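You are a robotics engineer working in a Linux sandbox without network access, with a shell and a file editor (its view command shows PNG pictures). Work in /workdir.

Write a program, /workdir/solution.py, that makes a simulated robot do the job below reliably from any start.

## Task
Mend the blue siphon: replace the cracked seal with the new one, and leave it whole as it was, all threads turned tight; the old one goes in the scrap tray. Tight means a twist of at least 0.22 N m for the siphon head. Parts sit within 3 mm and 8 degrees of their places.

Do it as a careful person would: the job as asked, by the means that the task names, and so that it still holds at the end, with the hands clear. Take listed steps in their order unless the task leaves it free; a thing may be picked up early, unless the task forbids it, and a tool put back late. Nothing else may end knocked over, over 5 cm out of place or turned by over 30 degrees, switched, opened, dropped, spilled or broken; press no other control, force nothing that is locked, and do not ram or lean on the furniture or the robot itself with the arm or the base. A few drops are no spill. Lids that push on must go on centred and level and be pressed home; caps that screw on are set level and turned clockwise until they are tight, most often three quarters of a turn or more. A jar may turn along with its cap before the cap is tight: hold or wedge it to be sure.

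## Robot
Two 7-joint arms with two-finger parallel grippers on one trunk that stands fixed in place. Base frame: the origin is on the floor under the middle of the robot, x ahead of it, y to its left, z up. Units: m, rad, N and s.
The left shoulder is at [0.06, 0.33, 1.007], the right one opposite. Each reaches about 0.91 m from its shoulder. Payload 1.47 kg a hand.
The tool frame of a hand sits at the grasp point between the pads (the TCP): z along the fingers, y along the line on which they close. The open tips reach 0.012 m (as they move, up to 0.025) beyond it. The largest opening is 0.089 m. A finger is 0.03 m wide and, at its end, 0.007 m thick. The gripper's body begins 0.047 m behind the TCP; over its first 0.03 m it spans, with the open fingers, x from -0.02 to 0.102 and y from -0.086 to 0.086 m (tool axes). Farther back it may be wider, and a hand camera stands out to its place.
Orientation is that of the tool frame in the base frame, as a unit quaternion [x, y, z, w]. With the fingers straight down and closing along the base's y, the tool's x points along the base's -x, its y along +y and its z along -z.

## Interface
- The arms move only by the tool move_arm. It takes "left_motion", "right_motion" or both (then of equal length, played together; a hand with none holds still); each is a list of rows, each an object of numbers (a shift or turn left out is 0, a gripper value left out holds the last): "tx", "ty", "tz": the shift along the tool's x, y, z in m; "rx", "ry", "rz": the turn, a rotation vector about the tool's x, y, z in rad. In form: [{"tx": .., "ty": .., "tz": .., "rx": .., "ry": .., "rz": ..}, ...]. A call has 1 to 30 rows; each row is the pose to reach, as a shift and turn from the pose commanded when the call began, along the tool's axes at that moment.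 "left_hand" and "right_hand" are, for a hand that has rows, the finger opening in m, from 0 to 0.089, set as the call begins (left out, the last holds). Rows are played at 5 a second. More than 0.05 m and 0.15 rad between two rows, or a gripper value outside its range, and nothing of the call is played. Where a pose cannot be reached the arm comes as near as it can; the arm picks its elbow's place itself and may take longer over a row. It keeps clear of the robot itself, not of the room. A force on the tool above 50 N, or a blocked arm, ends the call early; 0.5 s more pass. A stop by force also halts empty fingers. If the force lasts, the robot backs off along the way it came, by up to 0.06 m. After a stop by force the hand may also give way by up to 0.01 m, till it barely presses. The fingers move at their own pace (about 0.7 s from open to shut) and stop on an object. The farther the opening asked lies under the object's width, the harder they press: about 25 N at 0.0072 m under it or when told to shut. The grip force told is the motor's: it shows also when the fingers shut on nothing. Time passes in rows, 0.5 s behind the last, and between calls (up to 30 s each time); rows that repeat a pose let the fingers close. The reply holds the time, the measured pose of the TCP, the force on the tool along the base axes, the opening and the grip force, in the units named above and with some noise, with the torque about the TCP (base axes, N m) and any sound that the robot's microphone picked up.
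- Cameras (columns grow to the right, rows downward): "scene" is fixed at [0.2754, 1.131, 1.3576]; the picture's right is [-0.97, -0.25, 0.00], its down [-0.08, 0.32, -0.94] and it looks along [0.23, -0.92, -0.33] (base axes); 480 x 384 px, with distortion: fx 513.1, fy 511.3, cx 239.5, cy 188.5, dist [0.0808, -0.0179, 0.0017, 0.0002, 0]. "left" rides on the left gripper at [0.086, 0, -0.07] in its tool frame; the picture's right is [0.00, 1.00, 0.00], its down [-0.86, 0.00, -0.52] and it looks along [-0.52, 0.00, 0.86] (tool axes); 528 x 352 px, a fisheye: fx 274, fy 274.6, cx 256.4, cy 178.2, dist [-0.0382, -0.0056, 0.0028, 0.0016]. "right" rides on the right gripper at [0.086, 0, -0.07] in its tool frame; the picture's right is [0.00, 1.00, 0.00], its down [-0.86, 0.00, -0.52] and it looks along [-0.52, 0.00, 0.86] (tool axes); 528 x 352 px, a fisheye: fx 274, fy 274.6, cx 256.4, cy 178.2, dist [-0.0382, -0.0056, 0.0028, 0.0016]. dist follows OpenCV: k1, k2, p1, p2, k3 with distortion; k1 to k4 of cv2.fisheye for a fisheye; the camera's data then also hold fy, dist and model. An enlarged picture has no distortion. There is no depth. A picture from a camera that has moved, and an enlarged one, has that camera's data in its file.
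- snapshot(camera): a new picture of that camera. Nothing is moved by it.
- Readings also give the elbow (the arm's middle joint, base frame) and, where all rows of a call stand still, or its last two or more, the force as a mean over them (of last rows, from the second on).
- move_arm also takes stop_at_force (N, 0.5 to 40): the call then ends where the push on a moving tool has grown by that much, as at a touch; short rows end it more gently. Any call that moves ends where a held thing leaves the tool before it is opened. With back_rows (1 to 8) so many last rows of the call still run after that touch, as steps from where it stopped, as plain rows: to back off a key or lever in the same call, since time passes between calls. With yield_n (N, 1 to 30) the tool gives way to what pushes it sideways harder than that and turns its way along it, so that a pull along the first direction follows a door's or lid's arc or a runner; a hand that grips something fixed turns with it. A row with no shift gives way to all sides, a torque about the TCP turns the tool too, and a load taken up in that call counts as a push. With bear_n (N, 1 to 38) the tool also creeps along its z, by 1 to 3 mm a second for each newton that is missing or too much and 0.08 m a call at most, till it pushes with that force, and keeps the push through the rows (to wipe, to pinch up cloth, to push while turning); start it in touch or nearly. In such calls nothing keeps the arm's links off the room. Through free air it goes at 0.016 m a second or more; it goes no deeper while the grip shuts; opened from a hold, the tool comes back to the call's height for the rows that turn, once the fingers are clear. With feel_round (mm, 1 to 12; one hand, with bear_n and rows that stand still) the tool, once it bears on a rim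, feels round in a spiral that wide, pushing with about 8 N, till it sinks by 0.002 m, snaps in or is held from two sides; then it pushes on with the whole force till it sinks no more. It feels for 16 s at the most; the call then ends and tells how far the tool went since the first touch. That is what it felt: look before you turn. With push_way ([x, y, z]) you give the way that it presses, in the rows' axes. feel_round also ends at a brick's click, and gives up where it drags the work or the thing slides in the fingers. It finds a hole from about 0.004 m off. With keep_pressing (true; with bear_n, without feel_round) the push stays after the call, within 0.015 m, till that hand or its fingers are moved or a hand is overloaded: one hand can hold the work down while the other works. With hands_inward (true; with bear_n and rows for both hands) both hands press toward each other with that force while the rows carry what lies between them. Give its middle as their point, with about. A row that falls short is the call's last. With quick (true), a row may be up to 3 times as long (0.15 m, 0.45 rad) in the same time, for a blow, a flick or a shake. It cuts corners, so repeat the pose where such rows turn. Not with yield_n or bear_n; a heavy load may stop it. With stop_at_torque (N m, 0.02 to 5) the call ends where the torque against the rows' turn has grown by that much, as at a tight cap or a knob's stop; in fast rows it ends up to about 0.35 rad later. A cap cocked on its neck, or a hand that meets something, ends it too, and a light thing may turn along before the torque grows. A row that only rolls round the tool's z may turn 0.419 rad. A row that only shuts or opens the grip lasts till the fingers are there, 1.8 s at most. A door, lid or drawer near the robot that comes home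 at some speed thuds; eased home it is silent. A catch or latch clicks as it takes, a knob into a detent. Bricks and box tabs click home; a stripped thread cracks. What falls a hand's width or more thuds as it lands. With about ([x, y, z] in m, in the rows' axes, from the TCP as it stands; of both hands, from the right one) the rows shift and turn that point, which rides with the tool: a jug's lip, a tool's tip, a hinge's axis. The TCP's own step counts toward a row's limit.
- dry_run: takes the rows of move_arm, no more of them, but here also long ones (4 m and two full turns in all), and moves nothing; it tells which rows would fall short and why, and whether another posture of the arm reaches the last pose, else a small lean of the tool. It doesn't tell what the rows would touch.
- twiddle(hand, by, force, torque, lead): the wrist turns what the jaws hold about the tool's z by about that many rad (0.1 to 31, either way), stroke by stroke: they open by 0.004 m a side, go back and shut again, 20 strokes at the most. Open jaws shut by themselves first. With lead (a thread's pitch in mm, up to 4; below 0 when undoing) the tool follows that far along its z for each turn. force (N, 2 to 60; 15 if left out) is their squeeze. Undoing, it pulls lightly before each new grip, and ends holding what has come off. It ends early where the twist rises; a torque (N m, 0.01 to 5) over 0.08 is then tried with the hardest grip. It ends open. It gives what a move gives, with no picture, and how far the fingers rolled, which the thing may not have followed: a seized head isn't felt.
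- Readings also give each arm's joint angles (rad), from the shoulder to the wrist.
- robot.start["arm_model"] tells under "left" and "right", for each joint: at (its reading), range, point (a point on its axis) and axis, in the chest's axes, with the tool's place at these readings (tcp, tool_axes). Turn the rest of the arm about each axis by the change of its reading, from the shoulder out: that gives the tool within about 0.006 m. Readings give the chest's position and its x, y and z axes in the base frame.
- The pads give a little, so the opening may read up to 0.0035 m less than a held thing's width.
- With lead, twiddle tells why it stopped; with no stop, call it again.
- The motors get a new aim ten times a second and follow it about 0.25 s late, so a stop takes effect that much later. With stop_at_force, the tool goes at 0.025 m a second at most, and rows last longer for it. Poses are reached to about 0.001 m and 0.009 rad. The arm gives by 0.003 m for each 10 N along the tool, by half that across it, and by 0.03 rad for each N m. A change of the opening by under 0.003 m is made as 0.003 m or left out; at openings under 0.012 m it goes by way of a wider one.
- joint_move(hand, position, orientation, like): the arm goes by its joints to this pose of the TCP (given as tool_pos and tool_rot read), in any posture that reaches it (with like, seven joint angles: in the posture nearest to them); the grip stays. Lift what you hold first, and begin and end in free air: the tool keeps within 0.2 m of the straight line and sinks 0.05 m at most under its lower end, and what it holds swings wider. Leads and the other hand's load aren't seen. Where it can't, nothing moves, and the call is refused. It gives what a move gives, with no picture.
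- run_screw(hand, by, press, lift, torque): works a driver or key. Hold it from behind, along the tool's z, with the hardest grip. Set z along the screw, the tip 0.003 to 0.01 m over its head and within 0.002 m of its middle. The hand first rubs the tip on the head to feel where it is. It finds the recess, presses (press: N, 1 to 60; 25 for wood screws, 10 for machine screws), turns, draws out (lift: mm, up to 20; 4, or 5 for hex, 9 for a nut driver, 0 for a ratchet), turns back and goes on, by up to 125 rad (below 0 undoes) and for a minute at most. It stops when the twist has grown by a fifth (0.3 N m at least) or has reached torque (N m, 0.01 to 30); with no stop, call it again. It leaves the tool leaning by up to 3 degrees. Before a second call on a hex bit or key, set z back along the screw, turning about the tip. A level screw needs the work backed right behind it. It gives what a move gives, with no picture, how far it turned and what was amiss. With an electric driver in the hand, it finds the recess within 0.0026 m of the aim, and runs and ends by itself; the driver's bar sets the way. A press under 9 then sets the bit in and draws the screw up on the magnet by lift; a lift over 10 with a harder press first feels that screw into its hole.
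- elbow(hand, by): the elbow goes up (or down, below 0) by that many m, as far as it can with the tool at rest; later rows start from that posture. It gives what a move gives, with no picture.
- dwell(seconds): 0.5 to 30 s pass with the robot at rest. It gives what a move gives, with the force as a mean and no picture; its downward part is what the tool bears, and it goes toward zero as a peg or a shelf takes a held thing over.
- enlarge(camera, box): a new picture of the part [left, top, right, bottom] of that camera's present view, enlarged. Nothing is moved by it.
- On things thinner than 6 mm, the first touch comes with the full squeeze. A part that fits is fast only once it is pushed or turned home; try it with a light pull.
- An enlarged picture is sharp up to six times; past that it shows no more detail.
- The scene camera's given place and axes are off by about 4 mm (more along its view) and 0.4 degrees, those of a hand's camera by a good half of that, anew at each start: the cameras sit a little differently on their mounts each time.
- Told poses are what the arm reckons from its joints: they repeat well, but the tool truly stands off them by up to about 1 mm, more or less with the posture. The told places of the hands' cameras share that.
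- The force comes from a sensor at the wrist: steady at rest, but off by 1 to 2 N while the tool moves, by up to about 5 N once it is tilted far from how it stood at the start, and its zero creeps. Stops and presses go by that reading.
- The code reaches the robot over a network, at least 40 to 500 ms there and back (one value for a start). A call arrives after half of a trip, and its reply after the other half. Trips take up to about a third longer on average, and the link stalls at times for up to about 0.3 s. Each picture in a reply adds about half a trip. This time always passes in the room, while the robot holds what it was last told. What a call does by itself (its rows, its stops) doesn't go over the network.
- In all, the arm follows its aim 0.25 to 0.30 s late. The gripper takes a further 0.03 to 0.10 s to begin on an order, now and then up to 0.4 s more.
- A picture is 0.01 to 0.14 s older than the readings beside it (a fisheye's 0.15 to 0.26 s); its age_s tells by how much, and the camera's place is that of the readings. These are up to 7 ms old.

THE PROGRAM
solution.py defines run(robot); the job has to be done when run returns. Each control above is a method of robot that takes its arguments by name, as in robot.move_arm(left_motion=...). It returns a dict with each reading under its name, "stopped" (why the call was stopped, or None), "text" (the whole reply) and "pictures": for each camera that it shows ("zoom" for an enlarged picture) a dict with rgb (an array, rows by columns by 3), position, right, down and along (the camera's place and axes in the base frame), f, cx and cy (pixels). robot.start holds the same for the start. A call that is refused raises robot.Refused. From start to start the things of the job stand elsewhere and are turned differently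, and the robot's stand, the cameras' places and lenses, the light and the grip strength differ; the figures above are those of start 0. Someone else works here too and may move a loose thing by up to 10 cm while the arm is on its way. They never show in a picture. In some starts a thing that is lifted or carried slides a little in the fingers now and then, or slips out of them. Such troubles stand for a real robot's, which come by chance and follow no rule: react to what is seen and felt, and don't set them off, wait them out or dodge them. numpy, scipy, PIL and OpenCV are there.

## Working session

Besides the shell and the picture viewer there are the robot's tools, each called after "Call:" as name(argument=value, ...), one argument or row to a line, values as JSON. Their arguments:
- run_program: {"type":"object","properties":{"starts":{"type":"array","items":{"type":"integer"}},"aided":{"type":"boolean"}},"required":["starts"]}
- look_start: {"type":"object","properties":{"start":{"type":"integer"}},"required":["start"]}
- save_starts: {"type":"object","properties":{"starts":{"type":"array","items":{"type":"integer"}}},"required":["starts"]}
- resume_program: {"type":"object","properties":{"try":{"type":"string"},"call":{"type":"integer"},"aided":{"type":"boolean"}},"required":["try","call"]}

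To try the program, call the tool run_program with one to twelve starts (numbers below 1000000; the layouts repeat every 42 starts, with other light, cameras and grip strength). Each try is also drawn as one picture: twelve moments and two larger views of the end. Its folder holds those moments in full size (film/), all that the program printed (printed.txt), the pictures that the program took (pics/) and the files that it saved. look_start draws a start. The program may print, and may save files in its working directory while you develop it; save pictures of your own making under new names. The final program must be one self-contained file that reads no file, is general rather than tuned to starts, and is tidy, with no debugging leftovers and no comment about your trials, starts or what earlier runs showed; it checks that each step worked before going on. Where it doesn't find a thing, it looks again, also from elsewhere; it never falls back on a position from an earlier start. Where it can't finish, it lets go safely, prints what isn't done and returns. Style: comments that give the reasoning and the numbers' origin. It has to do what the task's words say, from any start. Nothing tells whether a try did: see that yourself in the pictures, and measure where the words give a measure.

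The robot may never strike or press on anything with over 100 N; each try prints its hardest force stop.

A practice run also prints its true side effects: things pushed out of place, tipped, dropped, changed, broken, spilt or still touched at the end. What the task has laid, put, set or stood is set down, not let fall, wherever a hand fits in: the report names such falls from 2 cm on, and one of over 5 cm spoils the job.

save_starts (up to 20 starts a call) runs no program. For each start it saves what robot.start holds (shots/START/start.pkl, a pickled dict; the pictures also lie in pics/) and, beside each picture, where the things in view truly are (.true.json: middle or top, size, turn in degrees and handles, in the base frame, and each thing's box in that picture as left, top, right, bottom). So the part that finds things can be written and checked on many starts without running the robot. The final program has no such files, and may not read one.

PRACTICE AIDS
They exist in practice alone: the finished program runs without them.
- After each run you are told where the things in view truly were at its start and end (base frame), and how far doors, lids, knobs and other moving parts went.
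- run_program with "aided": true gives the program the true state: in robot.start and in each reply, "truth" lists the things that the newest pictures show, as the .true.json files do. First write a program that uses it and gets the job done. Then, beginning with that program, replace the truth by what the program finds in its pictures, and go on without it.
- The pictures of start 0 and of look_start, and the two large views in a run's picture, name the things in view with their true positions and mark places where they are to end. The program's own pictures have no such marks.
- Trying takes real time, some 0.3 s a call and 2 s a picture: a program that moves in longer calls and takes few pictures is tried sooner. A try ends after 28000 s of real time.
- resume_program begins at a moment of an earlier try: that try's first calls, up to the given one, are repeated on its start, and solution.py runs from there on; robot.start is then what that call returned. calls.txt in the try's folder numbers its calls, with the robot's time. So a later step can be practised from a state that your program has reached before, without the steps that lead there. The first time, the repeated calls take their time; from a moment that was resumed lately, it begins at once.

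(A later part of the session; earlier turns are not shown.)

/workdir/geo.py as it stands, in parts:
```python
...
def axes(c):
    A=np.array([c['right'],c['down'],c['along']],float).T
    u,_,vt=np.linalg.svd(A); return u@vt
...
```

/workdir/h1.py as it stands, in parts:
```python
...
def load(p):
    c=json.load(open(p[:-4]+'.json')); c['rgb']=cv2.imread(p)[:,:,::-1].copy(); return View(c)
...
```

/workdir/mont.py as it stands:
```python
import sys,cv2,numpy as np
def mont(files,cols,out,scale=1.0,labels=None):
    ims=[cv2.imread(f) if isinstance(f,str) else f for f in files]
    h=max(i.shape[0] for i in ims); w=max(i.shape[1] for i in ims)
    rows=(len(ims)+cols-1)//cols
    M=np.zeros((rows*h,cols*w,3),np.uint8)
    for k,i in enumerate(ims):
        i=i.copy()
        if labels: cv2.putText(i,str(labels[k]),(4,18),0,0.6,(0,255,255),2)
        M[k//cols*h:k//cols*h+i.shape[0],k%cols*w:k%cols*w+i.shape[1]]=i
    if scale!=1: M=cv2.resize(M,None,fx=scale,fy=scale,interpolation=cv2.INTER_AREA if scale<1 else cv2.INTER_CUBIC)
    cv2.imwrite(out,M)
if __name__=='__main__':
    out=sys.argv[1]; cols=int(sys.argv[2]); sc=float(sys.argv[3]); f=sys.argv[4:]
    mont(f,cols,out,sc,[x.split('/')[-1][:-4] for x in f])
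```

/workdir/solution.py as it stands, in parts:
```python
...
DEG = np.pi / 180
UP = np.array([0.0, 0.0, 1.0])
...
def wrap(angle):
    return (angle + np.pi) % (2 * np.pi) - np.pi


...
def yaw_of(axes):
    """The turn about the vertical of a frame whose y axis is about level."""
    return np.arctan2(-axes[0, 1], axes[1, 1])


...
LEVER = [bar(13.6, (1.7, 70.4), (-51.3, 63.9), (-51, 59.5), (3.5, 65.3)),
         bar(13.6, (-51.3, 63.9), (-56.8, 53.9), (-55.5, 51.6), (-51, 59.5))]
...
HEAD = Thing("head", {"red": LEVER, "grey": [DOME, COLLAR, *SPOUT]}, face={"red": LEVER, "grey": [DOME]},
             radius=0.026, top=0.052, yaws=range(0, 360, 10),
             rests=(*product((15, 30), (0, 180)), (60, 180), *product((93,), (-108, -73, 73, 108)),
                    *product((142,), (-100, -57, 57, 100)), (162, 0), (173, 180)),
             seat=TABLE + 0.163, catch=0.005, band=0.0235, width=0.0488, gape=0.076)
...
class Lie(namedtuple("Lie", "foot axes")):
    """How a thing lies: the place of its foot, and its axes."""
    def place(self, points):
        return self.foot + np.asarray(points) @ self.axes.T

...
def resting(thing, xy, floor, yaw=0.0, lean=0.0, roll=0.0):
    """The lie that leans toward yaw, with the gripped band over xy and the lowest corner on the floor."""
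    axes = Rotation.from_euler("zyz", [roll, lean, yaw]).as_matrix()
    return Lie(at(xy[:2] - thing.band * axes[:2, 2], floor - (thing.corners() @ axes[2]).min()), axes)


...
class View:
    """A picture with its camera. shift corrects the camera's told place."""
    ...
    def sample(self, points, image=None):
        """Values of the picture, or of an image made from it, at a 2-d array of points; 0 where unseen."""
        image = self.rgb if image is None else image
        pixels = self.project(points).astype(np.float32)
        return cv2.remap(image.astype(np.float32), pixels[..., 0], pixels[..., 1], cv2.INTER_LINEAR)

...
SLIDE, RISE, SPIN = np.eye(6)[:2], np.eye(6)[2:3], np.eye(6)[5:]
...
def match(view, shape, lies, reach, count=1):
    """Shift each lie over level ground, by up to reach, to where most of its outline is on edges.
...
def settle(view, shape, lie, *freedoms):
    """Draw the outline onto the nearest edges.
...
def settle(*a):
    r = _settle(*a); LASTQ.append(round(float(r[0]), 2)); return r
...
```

Call:
run_program(
  starts=[1043,1044,1045,1046,1047,1048,1049,1050,1051,1052,1053,1054],
  aided=true,
)

```text
start 1043: the program ran to its end; ended at 620 s after 345 calls; force stops 0; side effects: none; picture: runs/076_start1043/film.png
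truly, at the start (base frame, m): siphon flask middle [0.642, -0.077, 0.829], turned -122.0 degrees; new seal middle [0.666, -0.21, 0.753], turned -78.0 degrees; siphon head middle [0.642, -0.077, 0.938], turned -122.0 degrees; scrap top [0.74, 0.055, 0.744], turned -90.0 degrees
truly, at the end (base frame, m): siphon flask middle [0.64, -0.078, 0.829], turned -121.0 degrees; new seal middle [0.64, -0.078, 0.92], turned -75.0 degrees; brass valve middle [0.64, -0.079, 0.936], turned -117.0 degrees; siphon head middle [0.64, -0.078, 0.938], turned -115.0 degrees; cracked seal middle [0.741, 0.055, 0.753], turned -139.0 degrees; scrap top [0.74, 0.055, 0.744], turned -90.0 degrees
The siphon is mended.
rel 16.0 345

start 1044: the program ran to its end; ended at 635 s after 356 calls; force stops 0; side effects: none; picture: runs/076_start1044/film.png
truly, at the start (base frame, m): siphon flask middle [0.4, 0.14, 0.829], turned -56.0 degrees; new seal middle [0.489, 0.0, 0.753], turned -127.0 degrees; siphon head middle [0.401, 0.139, 0.938], turned -56.0 degrees; scrap top [0.59, 0.205, 0.744], turned -90.0 degrees; spares dish middle [0.489, 0.0, 0.746], turned -127.0 degrees; grate bar middle [0.456, -0.23, 0.757], turned 0.0 degrees; grate bar middle [0.492, -0.23, 0.757], turned 0.0 degrees; grate bar middle [0.42, -0.23, 0.757], turned 0.0 degrees; grate bar middle [0.528, -0.23, 0.757], turned 0.0 degrees; grate bar middle [0.384, -0.23, 0.757], turned 0.0 degrees; grate bar middle [0.564, -0.23, 0.757], turned 0.0 degrees; bar rest middle [0.51, -0.23, 0.746], turned -90.0 degrees; grate bar middle [0.6, -0.23, 0.757], turned 0.0 degrees
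truly, at the end (base frame, m): siphon flask middle [0.401, 0.14, 0.829], turned -53.0 degrees; new seal middle [0.401, 0.139, 0.92], turned -131.0 degrees; brass valve middle [0.401, 0.14, 0.936], turned -73.0 degrees; siphon head middle [0.401, 0.14, 0.938], turned -56.0 degrees; cracked seal middle [0.591, 0.205, 0.753], turned -58.0 degrees; scrap top [0.59, 0.205, 0.744], turned -90.0 degrees; firebrick middle [0.378, -0.383, 0.751], turned 0.0 degrees; firebrick middle [0.378, -0.469, 0.751], turned 0.0 degrees; grate bar middle [0.384, -0.23, 0.757], turned 0.0 degrees; grate bar middle [0.42, -0.23, 0.757], turned 0.0 degrees
The siphon is mended.
rel 12.0 356

start 1045: the program ran to its end; ended at 671 s after 380 calls; force stops 0; side effects: none; picture: runs/076_start1045/film.png
truly, at the start (base frame, m): siphon flask middle [0.606, -0.12, 0.829], turned -78.0 degrees; new seal middle [0.691, -0.256, 0.753], turned -76.0 degrees; siphon head middle [0.606, -0.121, 0.938], turned -78.0 degrees; scrap top [0.756, -0.096, 0.744], turned 99.0 degrees
truly, at the end (base frame, m): siphon flask middle [0.606, -0.12, 0.829], turned -79.0 degrees; new seal middle [0.607, -0.12, 0.92], turned -61.0 degrees; brass valve middle [0.607, -0.12, 0.936], turned -168.0 degrees; siphon head middle [0.606, -0.12, 0.938], turned -76.0 degrees; cracked seal middle [0.758, -0.097, 0.753], turned 148.0 degrees; scrap top [0.756, -0.096, 0.744], turned 99.0 degrees
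The siphon is mended.
rel 18.0 380

start 1046: the program ran to its end; ended at 574 s after 330 calls; force stops 0; side effects: none; picture: runs/076_start1046/film.png
truly, at the start (base frame, m): siphon flask middle [0.451, -0.012, 0.829], turned -130.0 degrees; new seal middle [0.428, -0.198, 0.753], turned -106.0 degrees; siphon head middle [0.451, -0.012, 0.938], turned -130.0 degrees; scrap top [0.639, -0.093, 0.744], turned -97.0 degrees; spares dish middle [0.428, -0.198, 0.746], turned -106.0 degrees; grate bar middle [0.434, -0.38, 0.757], turned 0.0 degrees; grate bar middle [0.47, -0.38, 0.757], turned 0.0 degrees; grate bar middle [0.506, -0.38, 0.757], turned 0.0 degrees
truly, at the end (base frame, m): siphon flask middle [0.451, -0.012, 0.829], turned -130.0 degrees; new seal middle [0.45, -0.011, 0.92], turned -114.0 degrees; brass valve middle [0.451, -0.011, 0.936], turned 91.0 degrees; siphon head middle [0.45, -0.012, 0.938], turned -128.0 degrees; cracked seal middle [0.64, -0.093, 0.753], turned -127.0 degrees; scrap top [0.639, -0.093, 0.744], turned -97.0 degrees; grate bar middle [0.434, -0.38, 0.757], turned 0.0 degrees; grate bar middle [0.47, -0.38, 0.757], turned 0.0 degrees; firebrick middle [0.428, -0.533, 0.751], turned 0.0 degrees; grate bar middle [0.506, -0.38, 0.757], turned 0.0 degrees
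The siphon is mended.
rel 16.0 330

start 1047: the program ran to its end; ended at 662 s after 327 calls; force stops 0; side effects: none; picture: runs/076_start1047/film.png
truly, at the start (base frame, m): siphon flask middle [0.499, -0.029, 0.829], turned -40.0 degrees; new seal middle [0.53, -0.205, 0.753], turned -96.0 degrees; siphon head middle [0.5, -0.03, 0.938], turned -40.0 degrees; scrap top [0.672, -0.057, 0.744], turned 168.0 degrees
truly, at the end (base frame, m): siphon flask middle [0.498, -0.03, 0.829], turned -41.0 degrees; new seal middle [0.497, -0.031, 0.92], turned -83.0 degrees; brass valve middle [0.497, -0.031, 0.936], turned -71.0 degrees; siphon head middle [0.498, -0.03, 0.938], turned -37.0 degrees; cracked seal middle [0.672, -0.057, 0.753], turned -61.0 degrees; scrap top [0.672, -0.057, 0.744], turned 168.0 degrees; grate bar middle [0.484, -0.38, 0.757], turned 0.0 degrees; grate bar middle [0.52, -0.38, 0.757], turned 0.0 degrees
The siphon is mended.
rel 18.0 327

start 1048: the program ran to its end; ended at 645 s after 336 calls; force stops 0; side effects: none; picture: runs/076_start1048/film.png
truly, at the start (base frame, m): siphon flask middle [0.588, 0.114, 0.829], turned -64.0 degrees; new seal middle [0.547, -0.041, 0.753], turned -83.0 degrees; siphon head middle [0.589, 0.114, 0.938], turned -64.0 degrees; scrap top [0.74, 0.155, 0.744], turned -90.0 degrees; spares dish middle [0.547, -0.041, 0.746], turned -83.0 degrees; grate bar middle [0.534, -0.28, 0.757], turned 0.0 degrees; grate bar middle [0.57, -0.28, 0.757], turned 0.0 degrees
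truly, at the end (base frame, m): siphon flask middle [0.588, 0.114, 0.829], turned -61.0 degrees; new seal middle [0.588, 0.114, 0.92], turned -78.0 degrees; brass valve middle [0.587, 0.113, 0.936], turned 41.0 degrees; siphon head middle [0.588, 0.113, 0.938], turned -63.0 degrees; cracked seal middle [0.74, 0.155, 0.753], turned -74.0 degrees; scrap top [0.74, 0.155, 0.744], turned -90.0 degrees
The siphon is mended.
rel 13.0 336

start 1049: the program ran to its end; ended at 566 s after 323 calls; force stops 0; side effects: none; picture: runs/076_start1049/film.png
truly, at the start (base frame, m): siphon flask middle [0.562, 0.03, 0.829], turned -60.0 degrees; new seal middle [0.516, -0.109, 0.753], turned -106.0 degrees; siphon head middle [0.563, 0.03, 0.938], turned -60.0 degrees; scrap top [0.69, 0.155, 0.744], turned -90.0 degrees; grate bar middle [0.484, -0.28, 0.757], turned 0.0 degrees; spares dish middle [0.516, -0.109, 0.746], turned -106.0 degrees; grate bar middle [0.52, -0.28, 0.757], turned 0.0 degrees
truly, at the end (base frame, m): siphon flask middle [0.561, 0.031, 0.829], turned -60.0 degrees; new seal middle [0.561, 0.032, 0.92], turned -100.0 degrees; brass valve middle [0.56, 0.032, 0.936], turned 160.0 degrees; siphon head middle [0.561, 0.03, 0.938], turned -61.0 degrees; cracked seal middle [0.691, 0.156, 0.753], turned -66.0 degrees; scrap top [0.69, 0.155, 0.744], turned -90.0 degrees; firebrick middle [0.478, -0.433, 0.751], turned 0.0 degrees; grate bar middle [0.484, -0.28, 0.757], turned 0.0 degrees
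The siphon is mended.
rel 20.0 323

start 1050: the program ran to its end; ended at 628 s after 329 calls; force stops 0; side effects: none; picture: runs/076_start1050/film.png
truly, at the start (base frame, m): siphon flask middle [0.612, 0.015, 0.829], turned -98.0 degrees; new seal middle [0.502, -0.105, 0.753], turned -85.0 degrees; siphon head middle [0.612, 0.015, 0.938], turned -98.0 degrees; scrap top [0.69, 0.155, 0.744], turned -90.0 degrees
truly, at the end (base frame, m): siphon flask middle [0.611, 0.014, 0.829], turned -100.0 degrees; new seal middle [0.611, 0.015, 0.92], turned -83.0 degrees; brass valve middle [0.611, 0.015, 0.936], turned -10.0 degrees; siphon head middle [0.611, 0.014, 0.938], turned -96.0 degrees; cracked seal middle [0.69, 0.154, 0.753], turned -94.0 degrees; scrap top [0.69, 0.155, 0.744], turned -90.0 degrees; firebrick middle [0.478, -0.433, 0.751], turned 0.0 degrees; grate bar middle [0.484, -0.28, 0.757], turned 0.0 degrees; firebrick middle [0.478, -0.519, 0.751], turned 0.0 degrees
The siphon is mended.
rel 17.0 329

start 1051: the program ran to its end; ended at 598 s after 334 calls; force stops 0; side effects: none; picture: runs/076_start1051/film.png
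truly, at the start (base frame, m): siphon flask middle [0.473, 0.045, 0.829], turned -103.0 degrees; new seal middle [0.465, -0.098, 0.753], turned -83.0 degrees; siphon head middle [0.473, 0.045, 0.938], turned -103.0 degrees; scrap top [0.64, 0.055, 0.744], turned -90.0 degrees; spares dish middle [0.465, -0.098, 0.746], turned -83.0 degrees
truly, at the end (base frame, m): siphon flask middle [0.475, 0.045, 0.829], turned -101.0 degrees; new seal middle [0.475, 0.045, 0.92], turned -86.0 degrees; brass valve middle [0.476, 0.046, 0.936], turned -172.0 degrees; siphon head middle [0.475, 0.044, 0.938], turned -100.0 degrees; cracked seal middle [0.641, 0.055, 0.753], turned -104.0 degrees; scrap top [0.64, 0.055, 0.744], turned -90.0 degrees; grate bar middle [0.434, -0.38, 0.757], turned 0.0 degrees; grate bar middle [0.47, -0.38, 0.757], turned 0.0 degrees; firebrick middle [0.428, -0.533, 0.751], turned 0.0 degrees; grate bar middle [0.506, -0.38, 0.757], turned 0.0 degrees
The siphon is mended.
rel 15.0 334

start 1052: the program ran to its end; ended at 668 s after 324 calls; force stops 0; side effects: none; picture: runs/076_start1052/film.png
truly, at the start (base frame, m): siphon flask middle [0.5, 0.188, 0.829], turned -52.0 degrees; new seal middle [0.607, -0.04, 0.753], turned -94.0 degrees; siphon head middle [0.501, 0.187, 0.938], turned -52.0 degrees; scrap top [0.69, 0.205, 0.744], turned -90.0 degrees
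truly, at the end (base frame, m): siphon flask middle [0.499, 0.187, 0.829], turned -54.0 degrees; new seal middle [0.499, 0.187, 0.92], turned -98.0 degrees; brass valve middle [0.498, 0.187, 0.936], turned -103.0 degrees; siphon head middle [0.499, 0.187, 0.938], turned -51.0 degrees; cracked seal middle [0.689, 0.204, 0.753], turned -57.0 degrees; scrap top [0.69, 0.205, 0.744], turned -90.0 degrees; firebrick middle [0.478, -0.383, 0.751], turned 0.0 degrees; firebrick middle [0.478, -0.469, 0.751], turned 0.0 degrees
The siphon is mended.
rel 16.0 324

start 1053: the program ran to its end; ended at 655 s after 345 calls; force stops 0; side effects: none; picture: runs/076_start1053/film.png
truly, at the start (base frame, m): siphon flask middle [0.525, -0.004, 0.829], turned -96.0 degrees; new seal middle [0.655, -0.091, 0.753], turned -58.0 degrees; siphon head middle [0.525, -0.004, 0.938], turned -96.0 degrees; scrap top [0.69, 0.105, 0.744], turned -90.0 degrees; grate bar middle [0.484, -0.33, 0.757], turned 0.0 degrees
truly, at the end (base frame, m): siphon flask middle [0.523, -0.004, 0.829], turned -97.0 degrees; new seal middle [0.523, -0.004, 0.92], turned -56.0 degrees; brass valve middle [0.523, -0.004, 0.936], turned -97.0 degrees; siphon head middle [0.523, -0.004, 0.938], turned -94.0 degrees; cracked seal middle [0.69, 0.104, 0.753], turned -101.0 degrees; scrap top [0.69, 0.105, 0.744], turned -90.0 degrees; grate bar middle [0.484, -0.33, 0.757], turned 0.0 degrees; firebrick middle [0.478, -0.483, 0.751], turned 0.0 degrees; grate bar middle [0.52, -0.33, 0.757], turned 0.0 degrees
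The siphon is mended.
rel 11.0 345

start 1054: the program ran to its end; ended at 583 s after 341 calls; force stops 0; side effects: none; picture: runs/076_start1054/film.png
truly, at the start (base frame, m): siphon flask middle [0.514, 0.133, 0.829], turned -105.0 degrees; new seal middle [0.448, -0.107, 0.753], turned -103.0 degrees; siphon head middle [0.514, 0.133, 0.938], turned -105.0 degrees; scrap top [0.64, 0.155, 0.744], turned -90.0 degrees; spares dish middle [0.448, -0.107, 0.746], turned -103.0 degrees; grate bar middle [0.47, -0.28, 0.757], turned 0.0 degrees; grate bar middle [0.434, -0.28, 0.757], turned 0.0 degrees
truly, at the end (base frame, m): siphon flask middle [0.512, 0.133, 0.829], turned -104.0 degrees; new seal middle [0.512, 0.134, 0.92], turned -89.0 degrees; brass valve middle [0.512, 0.134, 0.936], turned -44.0 degrees; siphon head middle [0.512, 0.133, 0.938], turned -102.0 degrees; cracked seal middle [0.64, 0.155, 0.753], turned -164.0 degrees; scrap top [0.64, 0.155, 0.744], turned -90.0 degrees; firebrick middle [0.428, -0.433, 0.751], turned 0.0 degrees; grate bar middle [0.434, -0.28, 0.757], turned 0.0 degrees; firebrick middle [0.428, -0.519, 0.751], turned 0.0 degrees; grate bar middle [0.47, -0.28, 0.757], turned 0.0 degrees
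The siphon is mended.
rel 15.0 341
```

```bash
cd /workdir && python3 - <<'EOF'
import pickle,glob,numpy as np,cv2
from mont import mont
fs=sorted(glob.glob('runs/076_start*/hand_*.pkl'))
ims=[np.ascontiguousarray(np.asarray(pickle.load(open(f,'rb'))['pic']['rgb'])[...,::-1]) for f in fs]
mont(ims,3,'my/hand.png',0.9,[f.split('start')[1][:4] for f in fs])
print(len(fs))
EOF
grep -h -E "!|recover|dguess \[.?-?[1-9][0-9]" runs/076_start*/log.txt | grep -v "sank and bears" | cut -c1-200
```

```text
12
282   ! left  [('the left tool went since the first touch', [-0.0023, 0.009, -0.0035])]
212   ! right stopped in row 4 (right hand): the held thing left the tool; the commanded pose is now the measured one [('heard', 'thud')]
228 recover -> None
263   ! left  [('the left tool went since the first touch', [0.0019, 0.0004, -0.0043])]
```

View /workdir/my/hand.png

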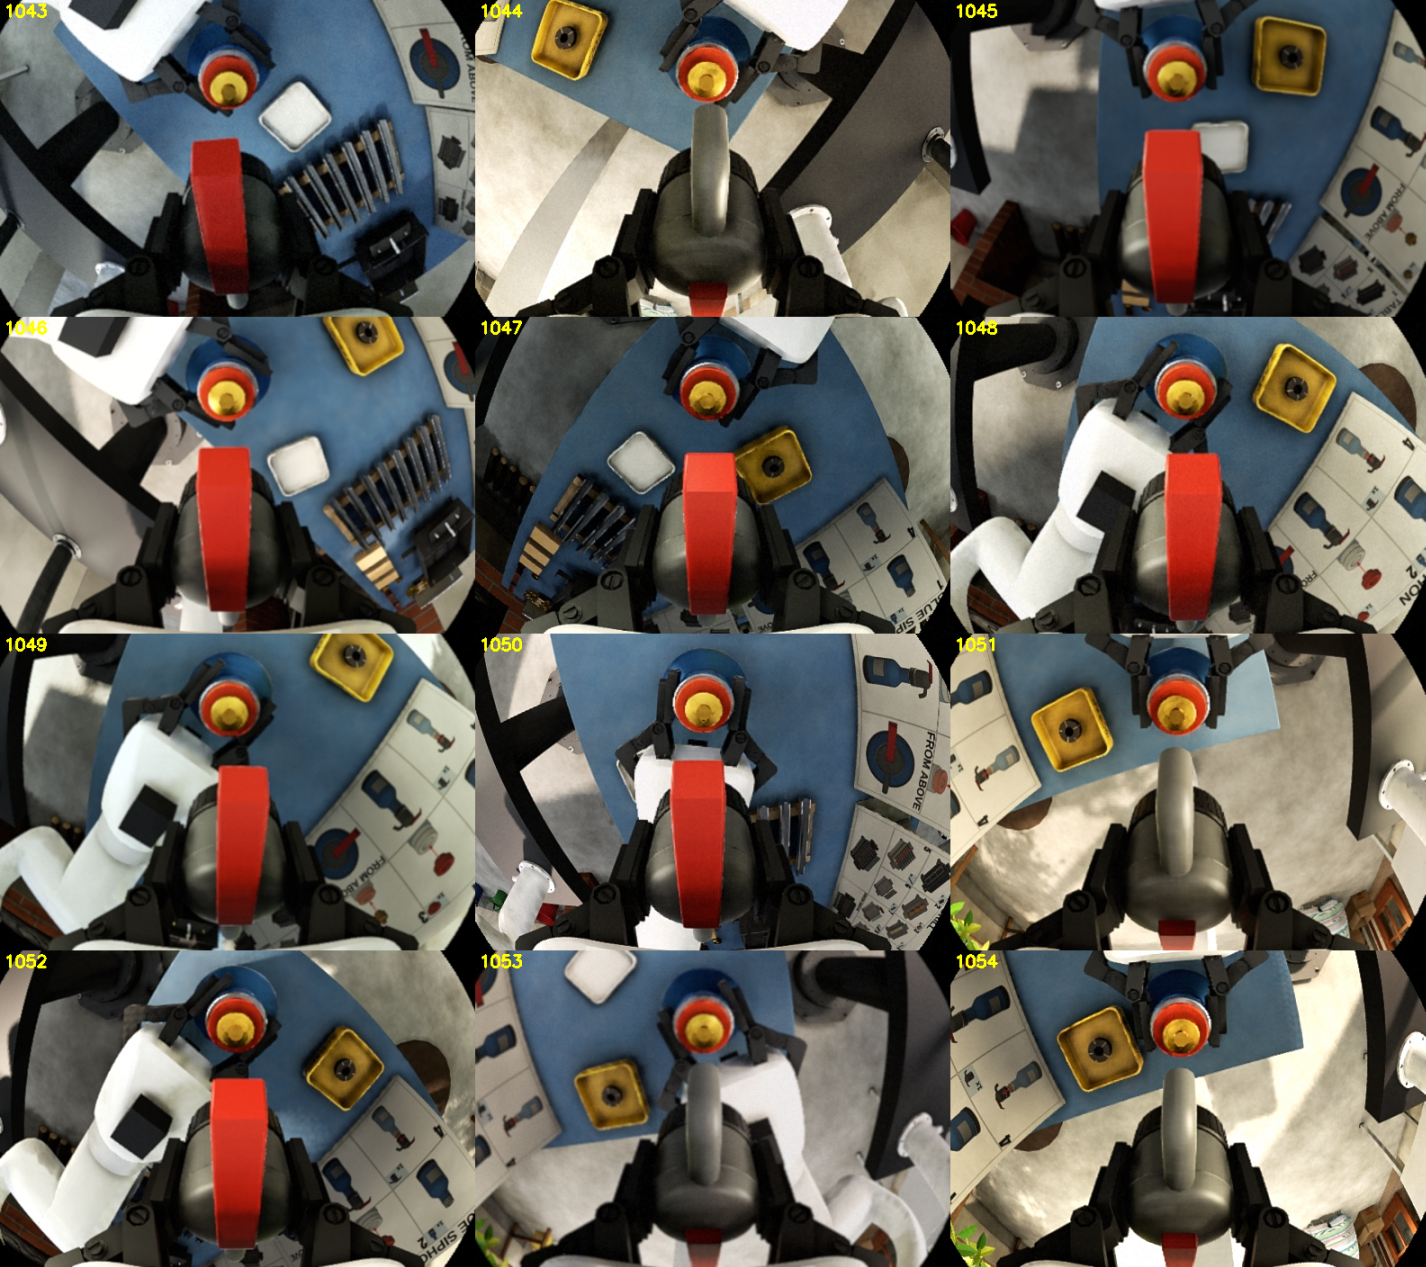

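```bash
cd /workdir && sed -n '/valve flask -> None/,$p' runs/076_start1043/log.txt | cut -c1-200; awk '$1>=276 && $1<=290' runs/076_start1043/moves.txt | cut -c1-130; cat > h29.py <<'EOF'
import pickle,glob,numpy as np,cv2
from solution import *
def turn_in_hand(view, lie, dbg=False):
    lever = (view.position - lie.foot) @ lie.axes[:, 0] < 0
    half, ends = (6.8, [(-30, 0, 66.5), (-51, 0, 64)]) if lever else (5.2, [(38, 0, 52), (52, 0, 42)])
    across = np.add.outer([-half, half], [-0.7, 0.7]).reshape(4, 1, 1) * [0, 1, 0]
    points = (np.linspace(*ends, 12) + across) / 1000
    logs = cv2.GaussianBlur(np.log(view.rgb / 255 + 0.04), (0, 0), 1.0)
    fits = []
    for turn, slide in product(np.arange(-30, 31) * DEG, np.arange(0, 0.02, 0.003)):
        tones = view.sample(Lie(lie.foot - slide * UP, Rotation.from_rotvec(turn*UP).as_matrix() @ lie.axes).place(points), logs)
        steps = np.linalg.norm(tones[::2] - tones[1::2], axis=-1)
        fits.append((np.sqrt(steps).mean(axis=1).prod(), turn, slide))
    best=max(fits)
    second=max(f for f in fits if abs(f[1]-best[1])>5*DEG)
    return best,second,lever
if __name__=='__main__':
  for f in sorted(glob.glob('runs/07[6-9]_start*/hand_*.pkl')):
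    d=pickle.load(open(f,'rb')); v=View(d['pic'],d['shift']); lie=Lie(*d['lie']); t=d['truth']['siphon head']
    out=[]
    for e in (0,-15,15):
        l=Lie(lie.foot,Rotation.from_rotvec(e*DEG*UP).as_matrix()@lie.axes)
        b,s,lever=turn_in_hand(v,l); out.append('%5.1f %4.0f q%.2f 2nd %.2f@%3.0f |'%(b[1]/DEG+e,b[2]*1000,b[0],s[0],s[1]/DEG+e))
    print(f.split('start')[1][:4],'L' if lever else 'S','true %5.1f'%(wrap(t['yaw']*DEG-yaw_of(lie.axes))/DEG),'tilt',t.get('tilt'),((t['centre']-lie.place(.035*UP))@d['axes']*1000),*out)
EOF
python3 h29.py
```

```text
244 move valve flask -> None
250 look r head yaw -64 [568.6  22.5 775. ] y -94.0 lean 0 q [0.83] dguess [-0.  -0.2  0. ] err [ 0.6 -0.5  0. ] -94.00 0
260 take right head  -> True
264 look r valve yaw -126 [640.9 -80.3 935.2] y 0.2 lean 0 q [1.0] dguess [-0.6 -0.8 -0.3] err [-0.1 -1.3 -0.8] -119.00 0
269 look r valve yaw -126 [640.8 -79.9 935.1] y 0.2 lean 0 q [1.0] dguess [-0.2  0.3 -0.4] err [-0.2 -0.9 -0.9] -119.00 0
275 look r valve yaw -126 [639.6 -80.1 935.4] y 0.2 lean 0 q [0.99] dguess [-1.3 -0.2 -0.1] err [ 0.6 -1.1 -0.6] -117.00 0
282 lower right  -> 2.40
282   tap 2.40
283 set_head_on -> True
289 leave_head -> 877
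299 leave_head -> 697
309 leave_head -> 517
319 leave_head -> 337
329 leave_head -> 157
340 leave_head -> 0
344 screw_head_down -> True
345 calls 345
278 t473.9 r n1 [0.6081, -0.1243, 1.0193] yaw -125.7 tilt -0.0 F[-0.1, -0.2, -0.8] T[0.01, -0.02, -0.01] w0.0488 15.5 q[-0.059, 0.
279 t475.2 r n3 [0.6405, -0.0795, 1.02] yaw -125.7 tilt -0.1 F[-0.6, -0.8, -0.3] T[0.12, -0.1, -0.01] w0.0488 15.7 q[0.103, 0.653,
280 t477.4 r n8 [0.6406, -0.0792, 0.9801] yaw -125.7 tilt -0.0 F[-0.2, 0.1, -0.5] T[-0.02, -0.04, 0.0] w0.0488 15.4 q[0.077, 0.635
281 t479.0 r n5 [0.6403, -0.0794, 0.9656] yaw -125.7 tilt -0.0 F[-0.2, 0.1, -0.5] T[-0.01, -0.02, 0.0] w0.0488 16.1 q[0.068, 0.634
282 t482.1 r n23 [0.6407, -0.0781, 0.9572] yaw -125.6 tilt -0.1 F[-0.3, -0.1, 0.5] T[0.12, -0.06, -0.03] w0.0488 15.8 q[0.045, 0.6
283 t483.5 r n4 [0.6407, -0.078, 0.9572] yaw -125.6 tilt -0.1 F[-0.7, 0.0, 0.7] T[-0.12, -0.02, 0.0] w0.0488 27.2 q[0.045, 0.656, 
284 t484.8 r n3 [0.6407, -0.078, 0.9572] yaw -125.6 tilt -0.1 F[-0.3, -0.2, 4.1] T[-0.04, 0.05, -0.01] w0.0488 27.8 q[0.045, 0.656
285 t487.0 r n8 [0.6406, -0.078, 0.9571] yaw -137.7 tilt -0.0 F[-0.6, -0.4, 4.3] T[-0.04, 0.04, 0.03] w0.0488 27.2 q[0.068, 0.644,
286 t490.0 r n12 [0.6405, -0.0777, 0.9563] yaw 129.1 tilt 0.0 F[-0.9, 0.4, 4.3] T[0.26, -0.05, 0.04] w0.0488 26.8 q[0.26, 0.593, 0
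287 t493.0 r n12 [0.6408, -0.0779, 0.9557] yaw 35.3 tilt -0.3 F[0.1, 1.6, 3.4] T[-0.14, -0.24, 0.03] w0.0488 27.2 q[0.428, 0.585, 
288 t495.3 r n4 [0.6406, -0.0777, 0.9557] yaw 35.2 tilt -0.3 F[-0.1, -0.3, 0.3] T[0.03, -0.01, 0.0] w0.076 0.0 q[0.429, 0.583, -0.
289 t496.6 r n3 [0.64, -0.0783, 1.0128] yaw 35.2 tilt 0.3 F[-0.1, -0.4, 0.2] T[0.06, -0.02, 0.0] w0.076 0.1 q[0.429, 0.597, -0.031
290 t497.5 r n1 [0.6399, -0.0783, 1.0117] yaw 35.7 tilt 0.1 F[-0.2, 0.2, 0.1] T[-0.05, -0.03, -0.01] w0.076 0.0 q[0.429, 0.597, -0
1043 L true   4.5 tilt 0 [-0.2 -0.4  2. ]   3.0    3 q1.13 2nd 0.61@-23 |   3.0    3 q1.13 2nd 0.61@-23 |   3.0    3 q1.13 2nd 0.53@-14 |
1044 S true  -0.7 tilt 0 [2.1 0.  0.1]   0.0    0 q0.78 2nd 0.52@ 13 | -45.0   15 q0.90 2nd 0.78@ -0 |   0.0    0 q0.78 2nd 0.52@ 13 |
1045 L true   0.7 tilt 0 [ 0.5 -0.5  0.1]  -1.0    3 q1.33 2nd 0.50@-27 |  -1.0    3 q1.33 2nd 0.50@-27 |  -1.0    3 q1.33 2nd 0.39@ 16 |
1046 L true   0.5 tilt 0 [-1.6  0.   0.1]   0.0    0 q1.06 2nd 0.51@ 24 |  -0.0    0 q1.06 2nd 0.40@-25 |   0.0    0 q1.06 2nd 0.51@ 24 |
1047 L true  -0.4 tilt 0 [-1.7  0.2 -0.1]   1.0    3 q1.06 2nd 0.55@ 23 |   1.0    3 q1.06 2nd 0.45@-34 |   1.0    3 q1.06 2nd 0.55@ 23 |
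1048 L true   0.3 tilt 0 [-1.3 -0.1  0.6]   0.0    3 q1.24 2nd 0.54@ 22 |  -0.0    3 q1.24 2nd 0.51@-20 |   0.0    3 q1.24 2nd 0.54@ 22 |
1049 L true  -2.5 tilt 1 [-1.8 -0.3  1.9]  -4.0    6 q1.08 2nd 0.61@ 14 |  -4.0    6 q1.08 2nd 0.61@ 14 |  -4.0    6 q1.08 2nd 0.61@ 14 |
1050 L true   0.3 tilt 0 [ 1.  -0.3 -0.2]   0.0    3 q1.22 2nd 0.62@-24 |  -0.0    3 q1.22 2nd 0.62@-24 |   0.0    3 q1.22 2nd 0.44@ 19 |
1051 S true   0.5 tilt 0 [-0.2 -0.4 -0.2]   2.0    0 q0.91 2nd 0.48@ 13 |   2.0    0 q0.91 2nd 0.48@ 13 |   2.0    0 q0.91 2nd 0.48@ 13 |
1052 L true  -0.2 tilt 0 [ 1.3 -0.5  0. ]   1.0    0 q1.24 2nd 0.59@-23 |   1.0    0 q1.24 2nd 0.59@-23 |   1.0    0 q1.24 2nd 0.51@ 36 |
1053 S true  -0.3 tilt 0 [ 0.7  0.  -0.5]  13.0    0 q0.82 2nd 0.77@ -1 |  13.0    0 q0.82 2nd 0.77@ -1 |  13.0    0 q0.82 2nd 0.77@ -1 |
1054 S true  -0.1 tilt 0 [ 0.8 -0.6 -0.4]   0.0    0 q1.09 2nd 0.47@-14 |  -0.0    0 q1.09 2nd 0.47@-14 |   0.0    0 q1.09 2nd 0.47@-14 |
```

```bash
cd /workdir && cat > h30.py <<'EOF'
import pickle,glob,numpy as np,cv2,time
from solution import *
def lever_turn(view, lie):
    shape={"red":LEVER}
    lies = [resting(HEAD, lie.foot, lie.foot[2], yaw_of(lie.axes) + slip * DEG) for slip in range(-40, 41, 5)]
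    score, rough = match(view, shape, lies, 0.003)[0]
    share, seen = settle(view, shape, rough, SLIDE, SPIN, RISE)
    return score, share, wrap(yaw_of(seen.axes) - yaw_of(lie.axes)), seen.foot-lie.foot
if __name__=='__main__':
  for f in sorted(glob.glob('runs/07[6-9]_start*/hand_*.pkl')):
    d=pickle.load(open(f,'rb')); v=View(d['pic'],d['shift']); lie=Lie(*d['lie']); t=d['truth']['siphon head']
    out=[]; lever = (v.position - lie.foot) @ lie.axes[:, 0] < 0
    for e,dz in ((0,0),(-13,.004),(17,.006),(28,.011)):
        l=Lie(lie.foot+dz*UP,Rotation.from_rotvec(e*DEG*UP).as_matrix()@lie.axes)
        sc,sh,turn,df=lever_turn(v,l); out.append('%5.1f %4.1f q%.2f %.2f |'%(turn/DEG+e,(df[2]+dz)*1000,sc,sh))
    print(f.split('start')[1][:4],'L' if lever else 'S','true %5.1f'%(wrap(t['yaw']*DEG-yaw_of(lie.axes))/DEG),*out)
EOF
time python3 h30.py
```

```text
1043 L true   4.5   4.8 -3.6 q0.83 0.70 |   5.0 -2.1 q0.69 0.80 |   4.9 -2.2 q0.62 0.80 |   5.0 -2.0 q0.43 0.73 |
1044 S true  -0.7  -0.8 -4.0 q0.37 0.51 |  -0.8 -4.0 q0.20 0.51 |   2.0  6.0 q0.14 0.00 |  38.0 11.0 q0.03 0.00 |
1045 L true   0.7  -0.9 -1.7 q0.88 0.72 |  -0.9 -1.8 q0.73 0.73 |  -0.9 -1.7 q0.67 0.77 |  -1.0 -0.8 q0.44 0.69 |
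1046 L true   0.5   1.1 -2.1 q0.90 0.83 |   1.1 -2.1 q0.78 0.85 |   1.1 -2.2 q0.72 0.86 |   1.1 -2.2 q0.49 0.86 |
1047 L true  -0.4   0.1 -1.0 q0.94 0.78 |   0.1 -1.1 q0.76 0.80 |   0.1 -1.0 q0.70 0.85 |  -0.1 -0.9 q0.53 0.73 |
1048 L true   0.3  -0.5 -1.7 q0.93 0.86 |  -0.5 -1.6 q0.74 0.89 |  -0.5 -1.6 q0.65 0.90 |  -0.5 -1.6 q0.49 0.80 |
1049 L true  -2.5  -2.5 -3.6 q0.81 0.74 |  -2.5 -3.5 q0.73 0.75 |  -2.5 -3.5 q0.67 0.81 |  -2.6 -3.0 q0.45 0.89 |
1050 L true   0.3   0.2 -0.9 q0.96 0.91 |   0.3 -0.8 q0.81 0.90 |   0.2 -0.9 q0.75 0.91 |   0.1 -1.5 q0.52 0.77 |
1051 S true   0.5   0.0 -2.9 q0.42 0.46 |   0.1 -2.7 q0.20 0.43 |   0.1 -2.7 q0.12 0.36 |  10.5 10.6 q0.04 0.03 |
1052 L true  -0.2  -0.6 -1.1 q0.94 0.70 |  -0.5 -1.1 q0.74 0.77 |  -0.5 -1.1 q0.67 0.82 |  -0.9 -0.2 q0.53 0.66 |
1053 S true  -0.3  -0.1 -5.3 q0.41 0.54 |  -0.2 -5.5 q0.16 0.57 |  37.8  5.9 q0.11 0.13 | -18.3 11.2 q0.07 0.05 |
1054 S true  -0.1   0.4 -4.6 q0.46 0.52 |   0.5 -4.4 q0.22 0.53 |   2.0  6.0 q0.15 0.00 |  28.0 11.0 q0.06 0.00 |
real	0m5.799s
user	0m5.265s
sys	0m0.698s
```

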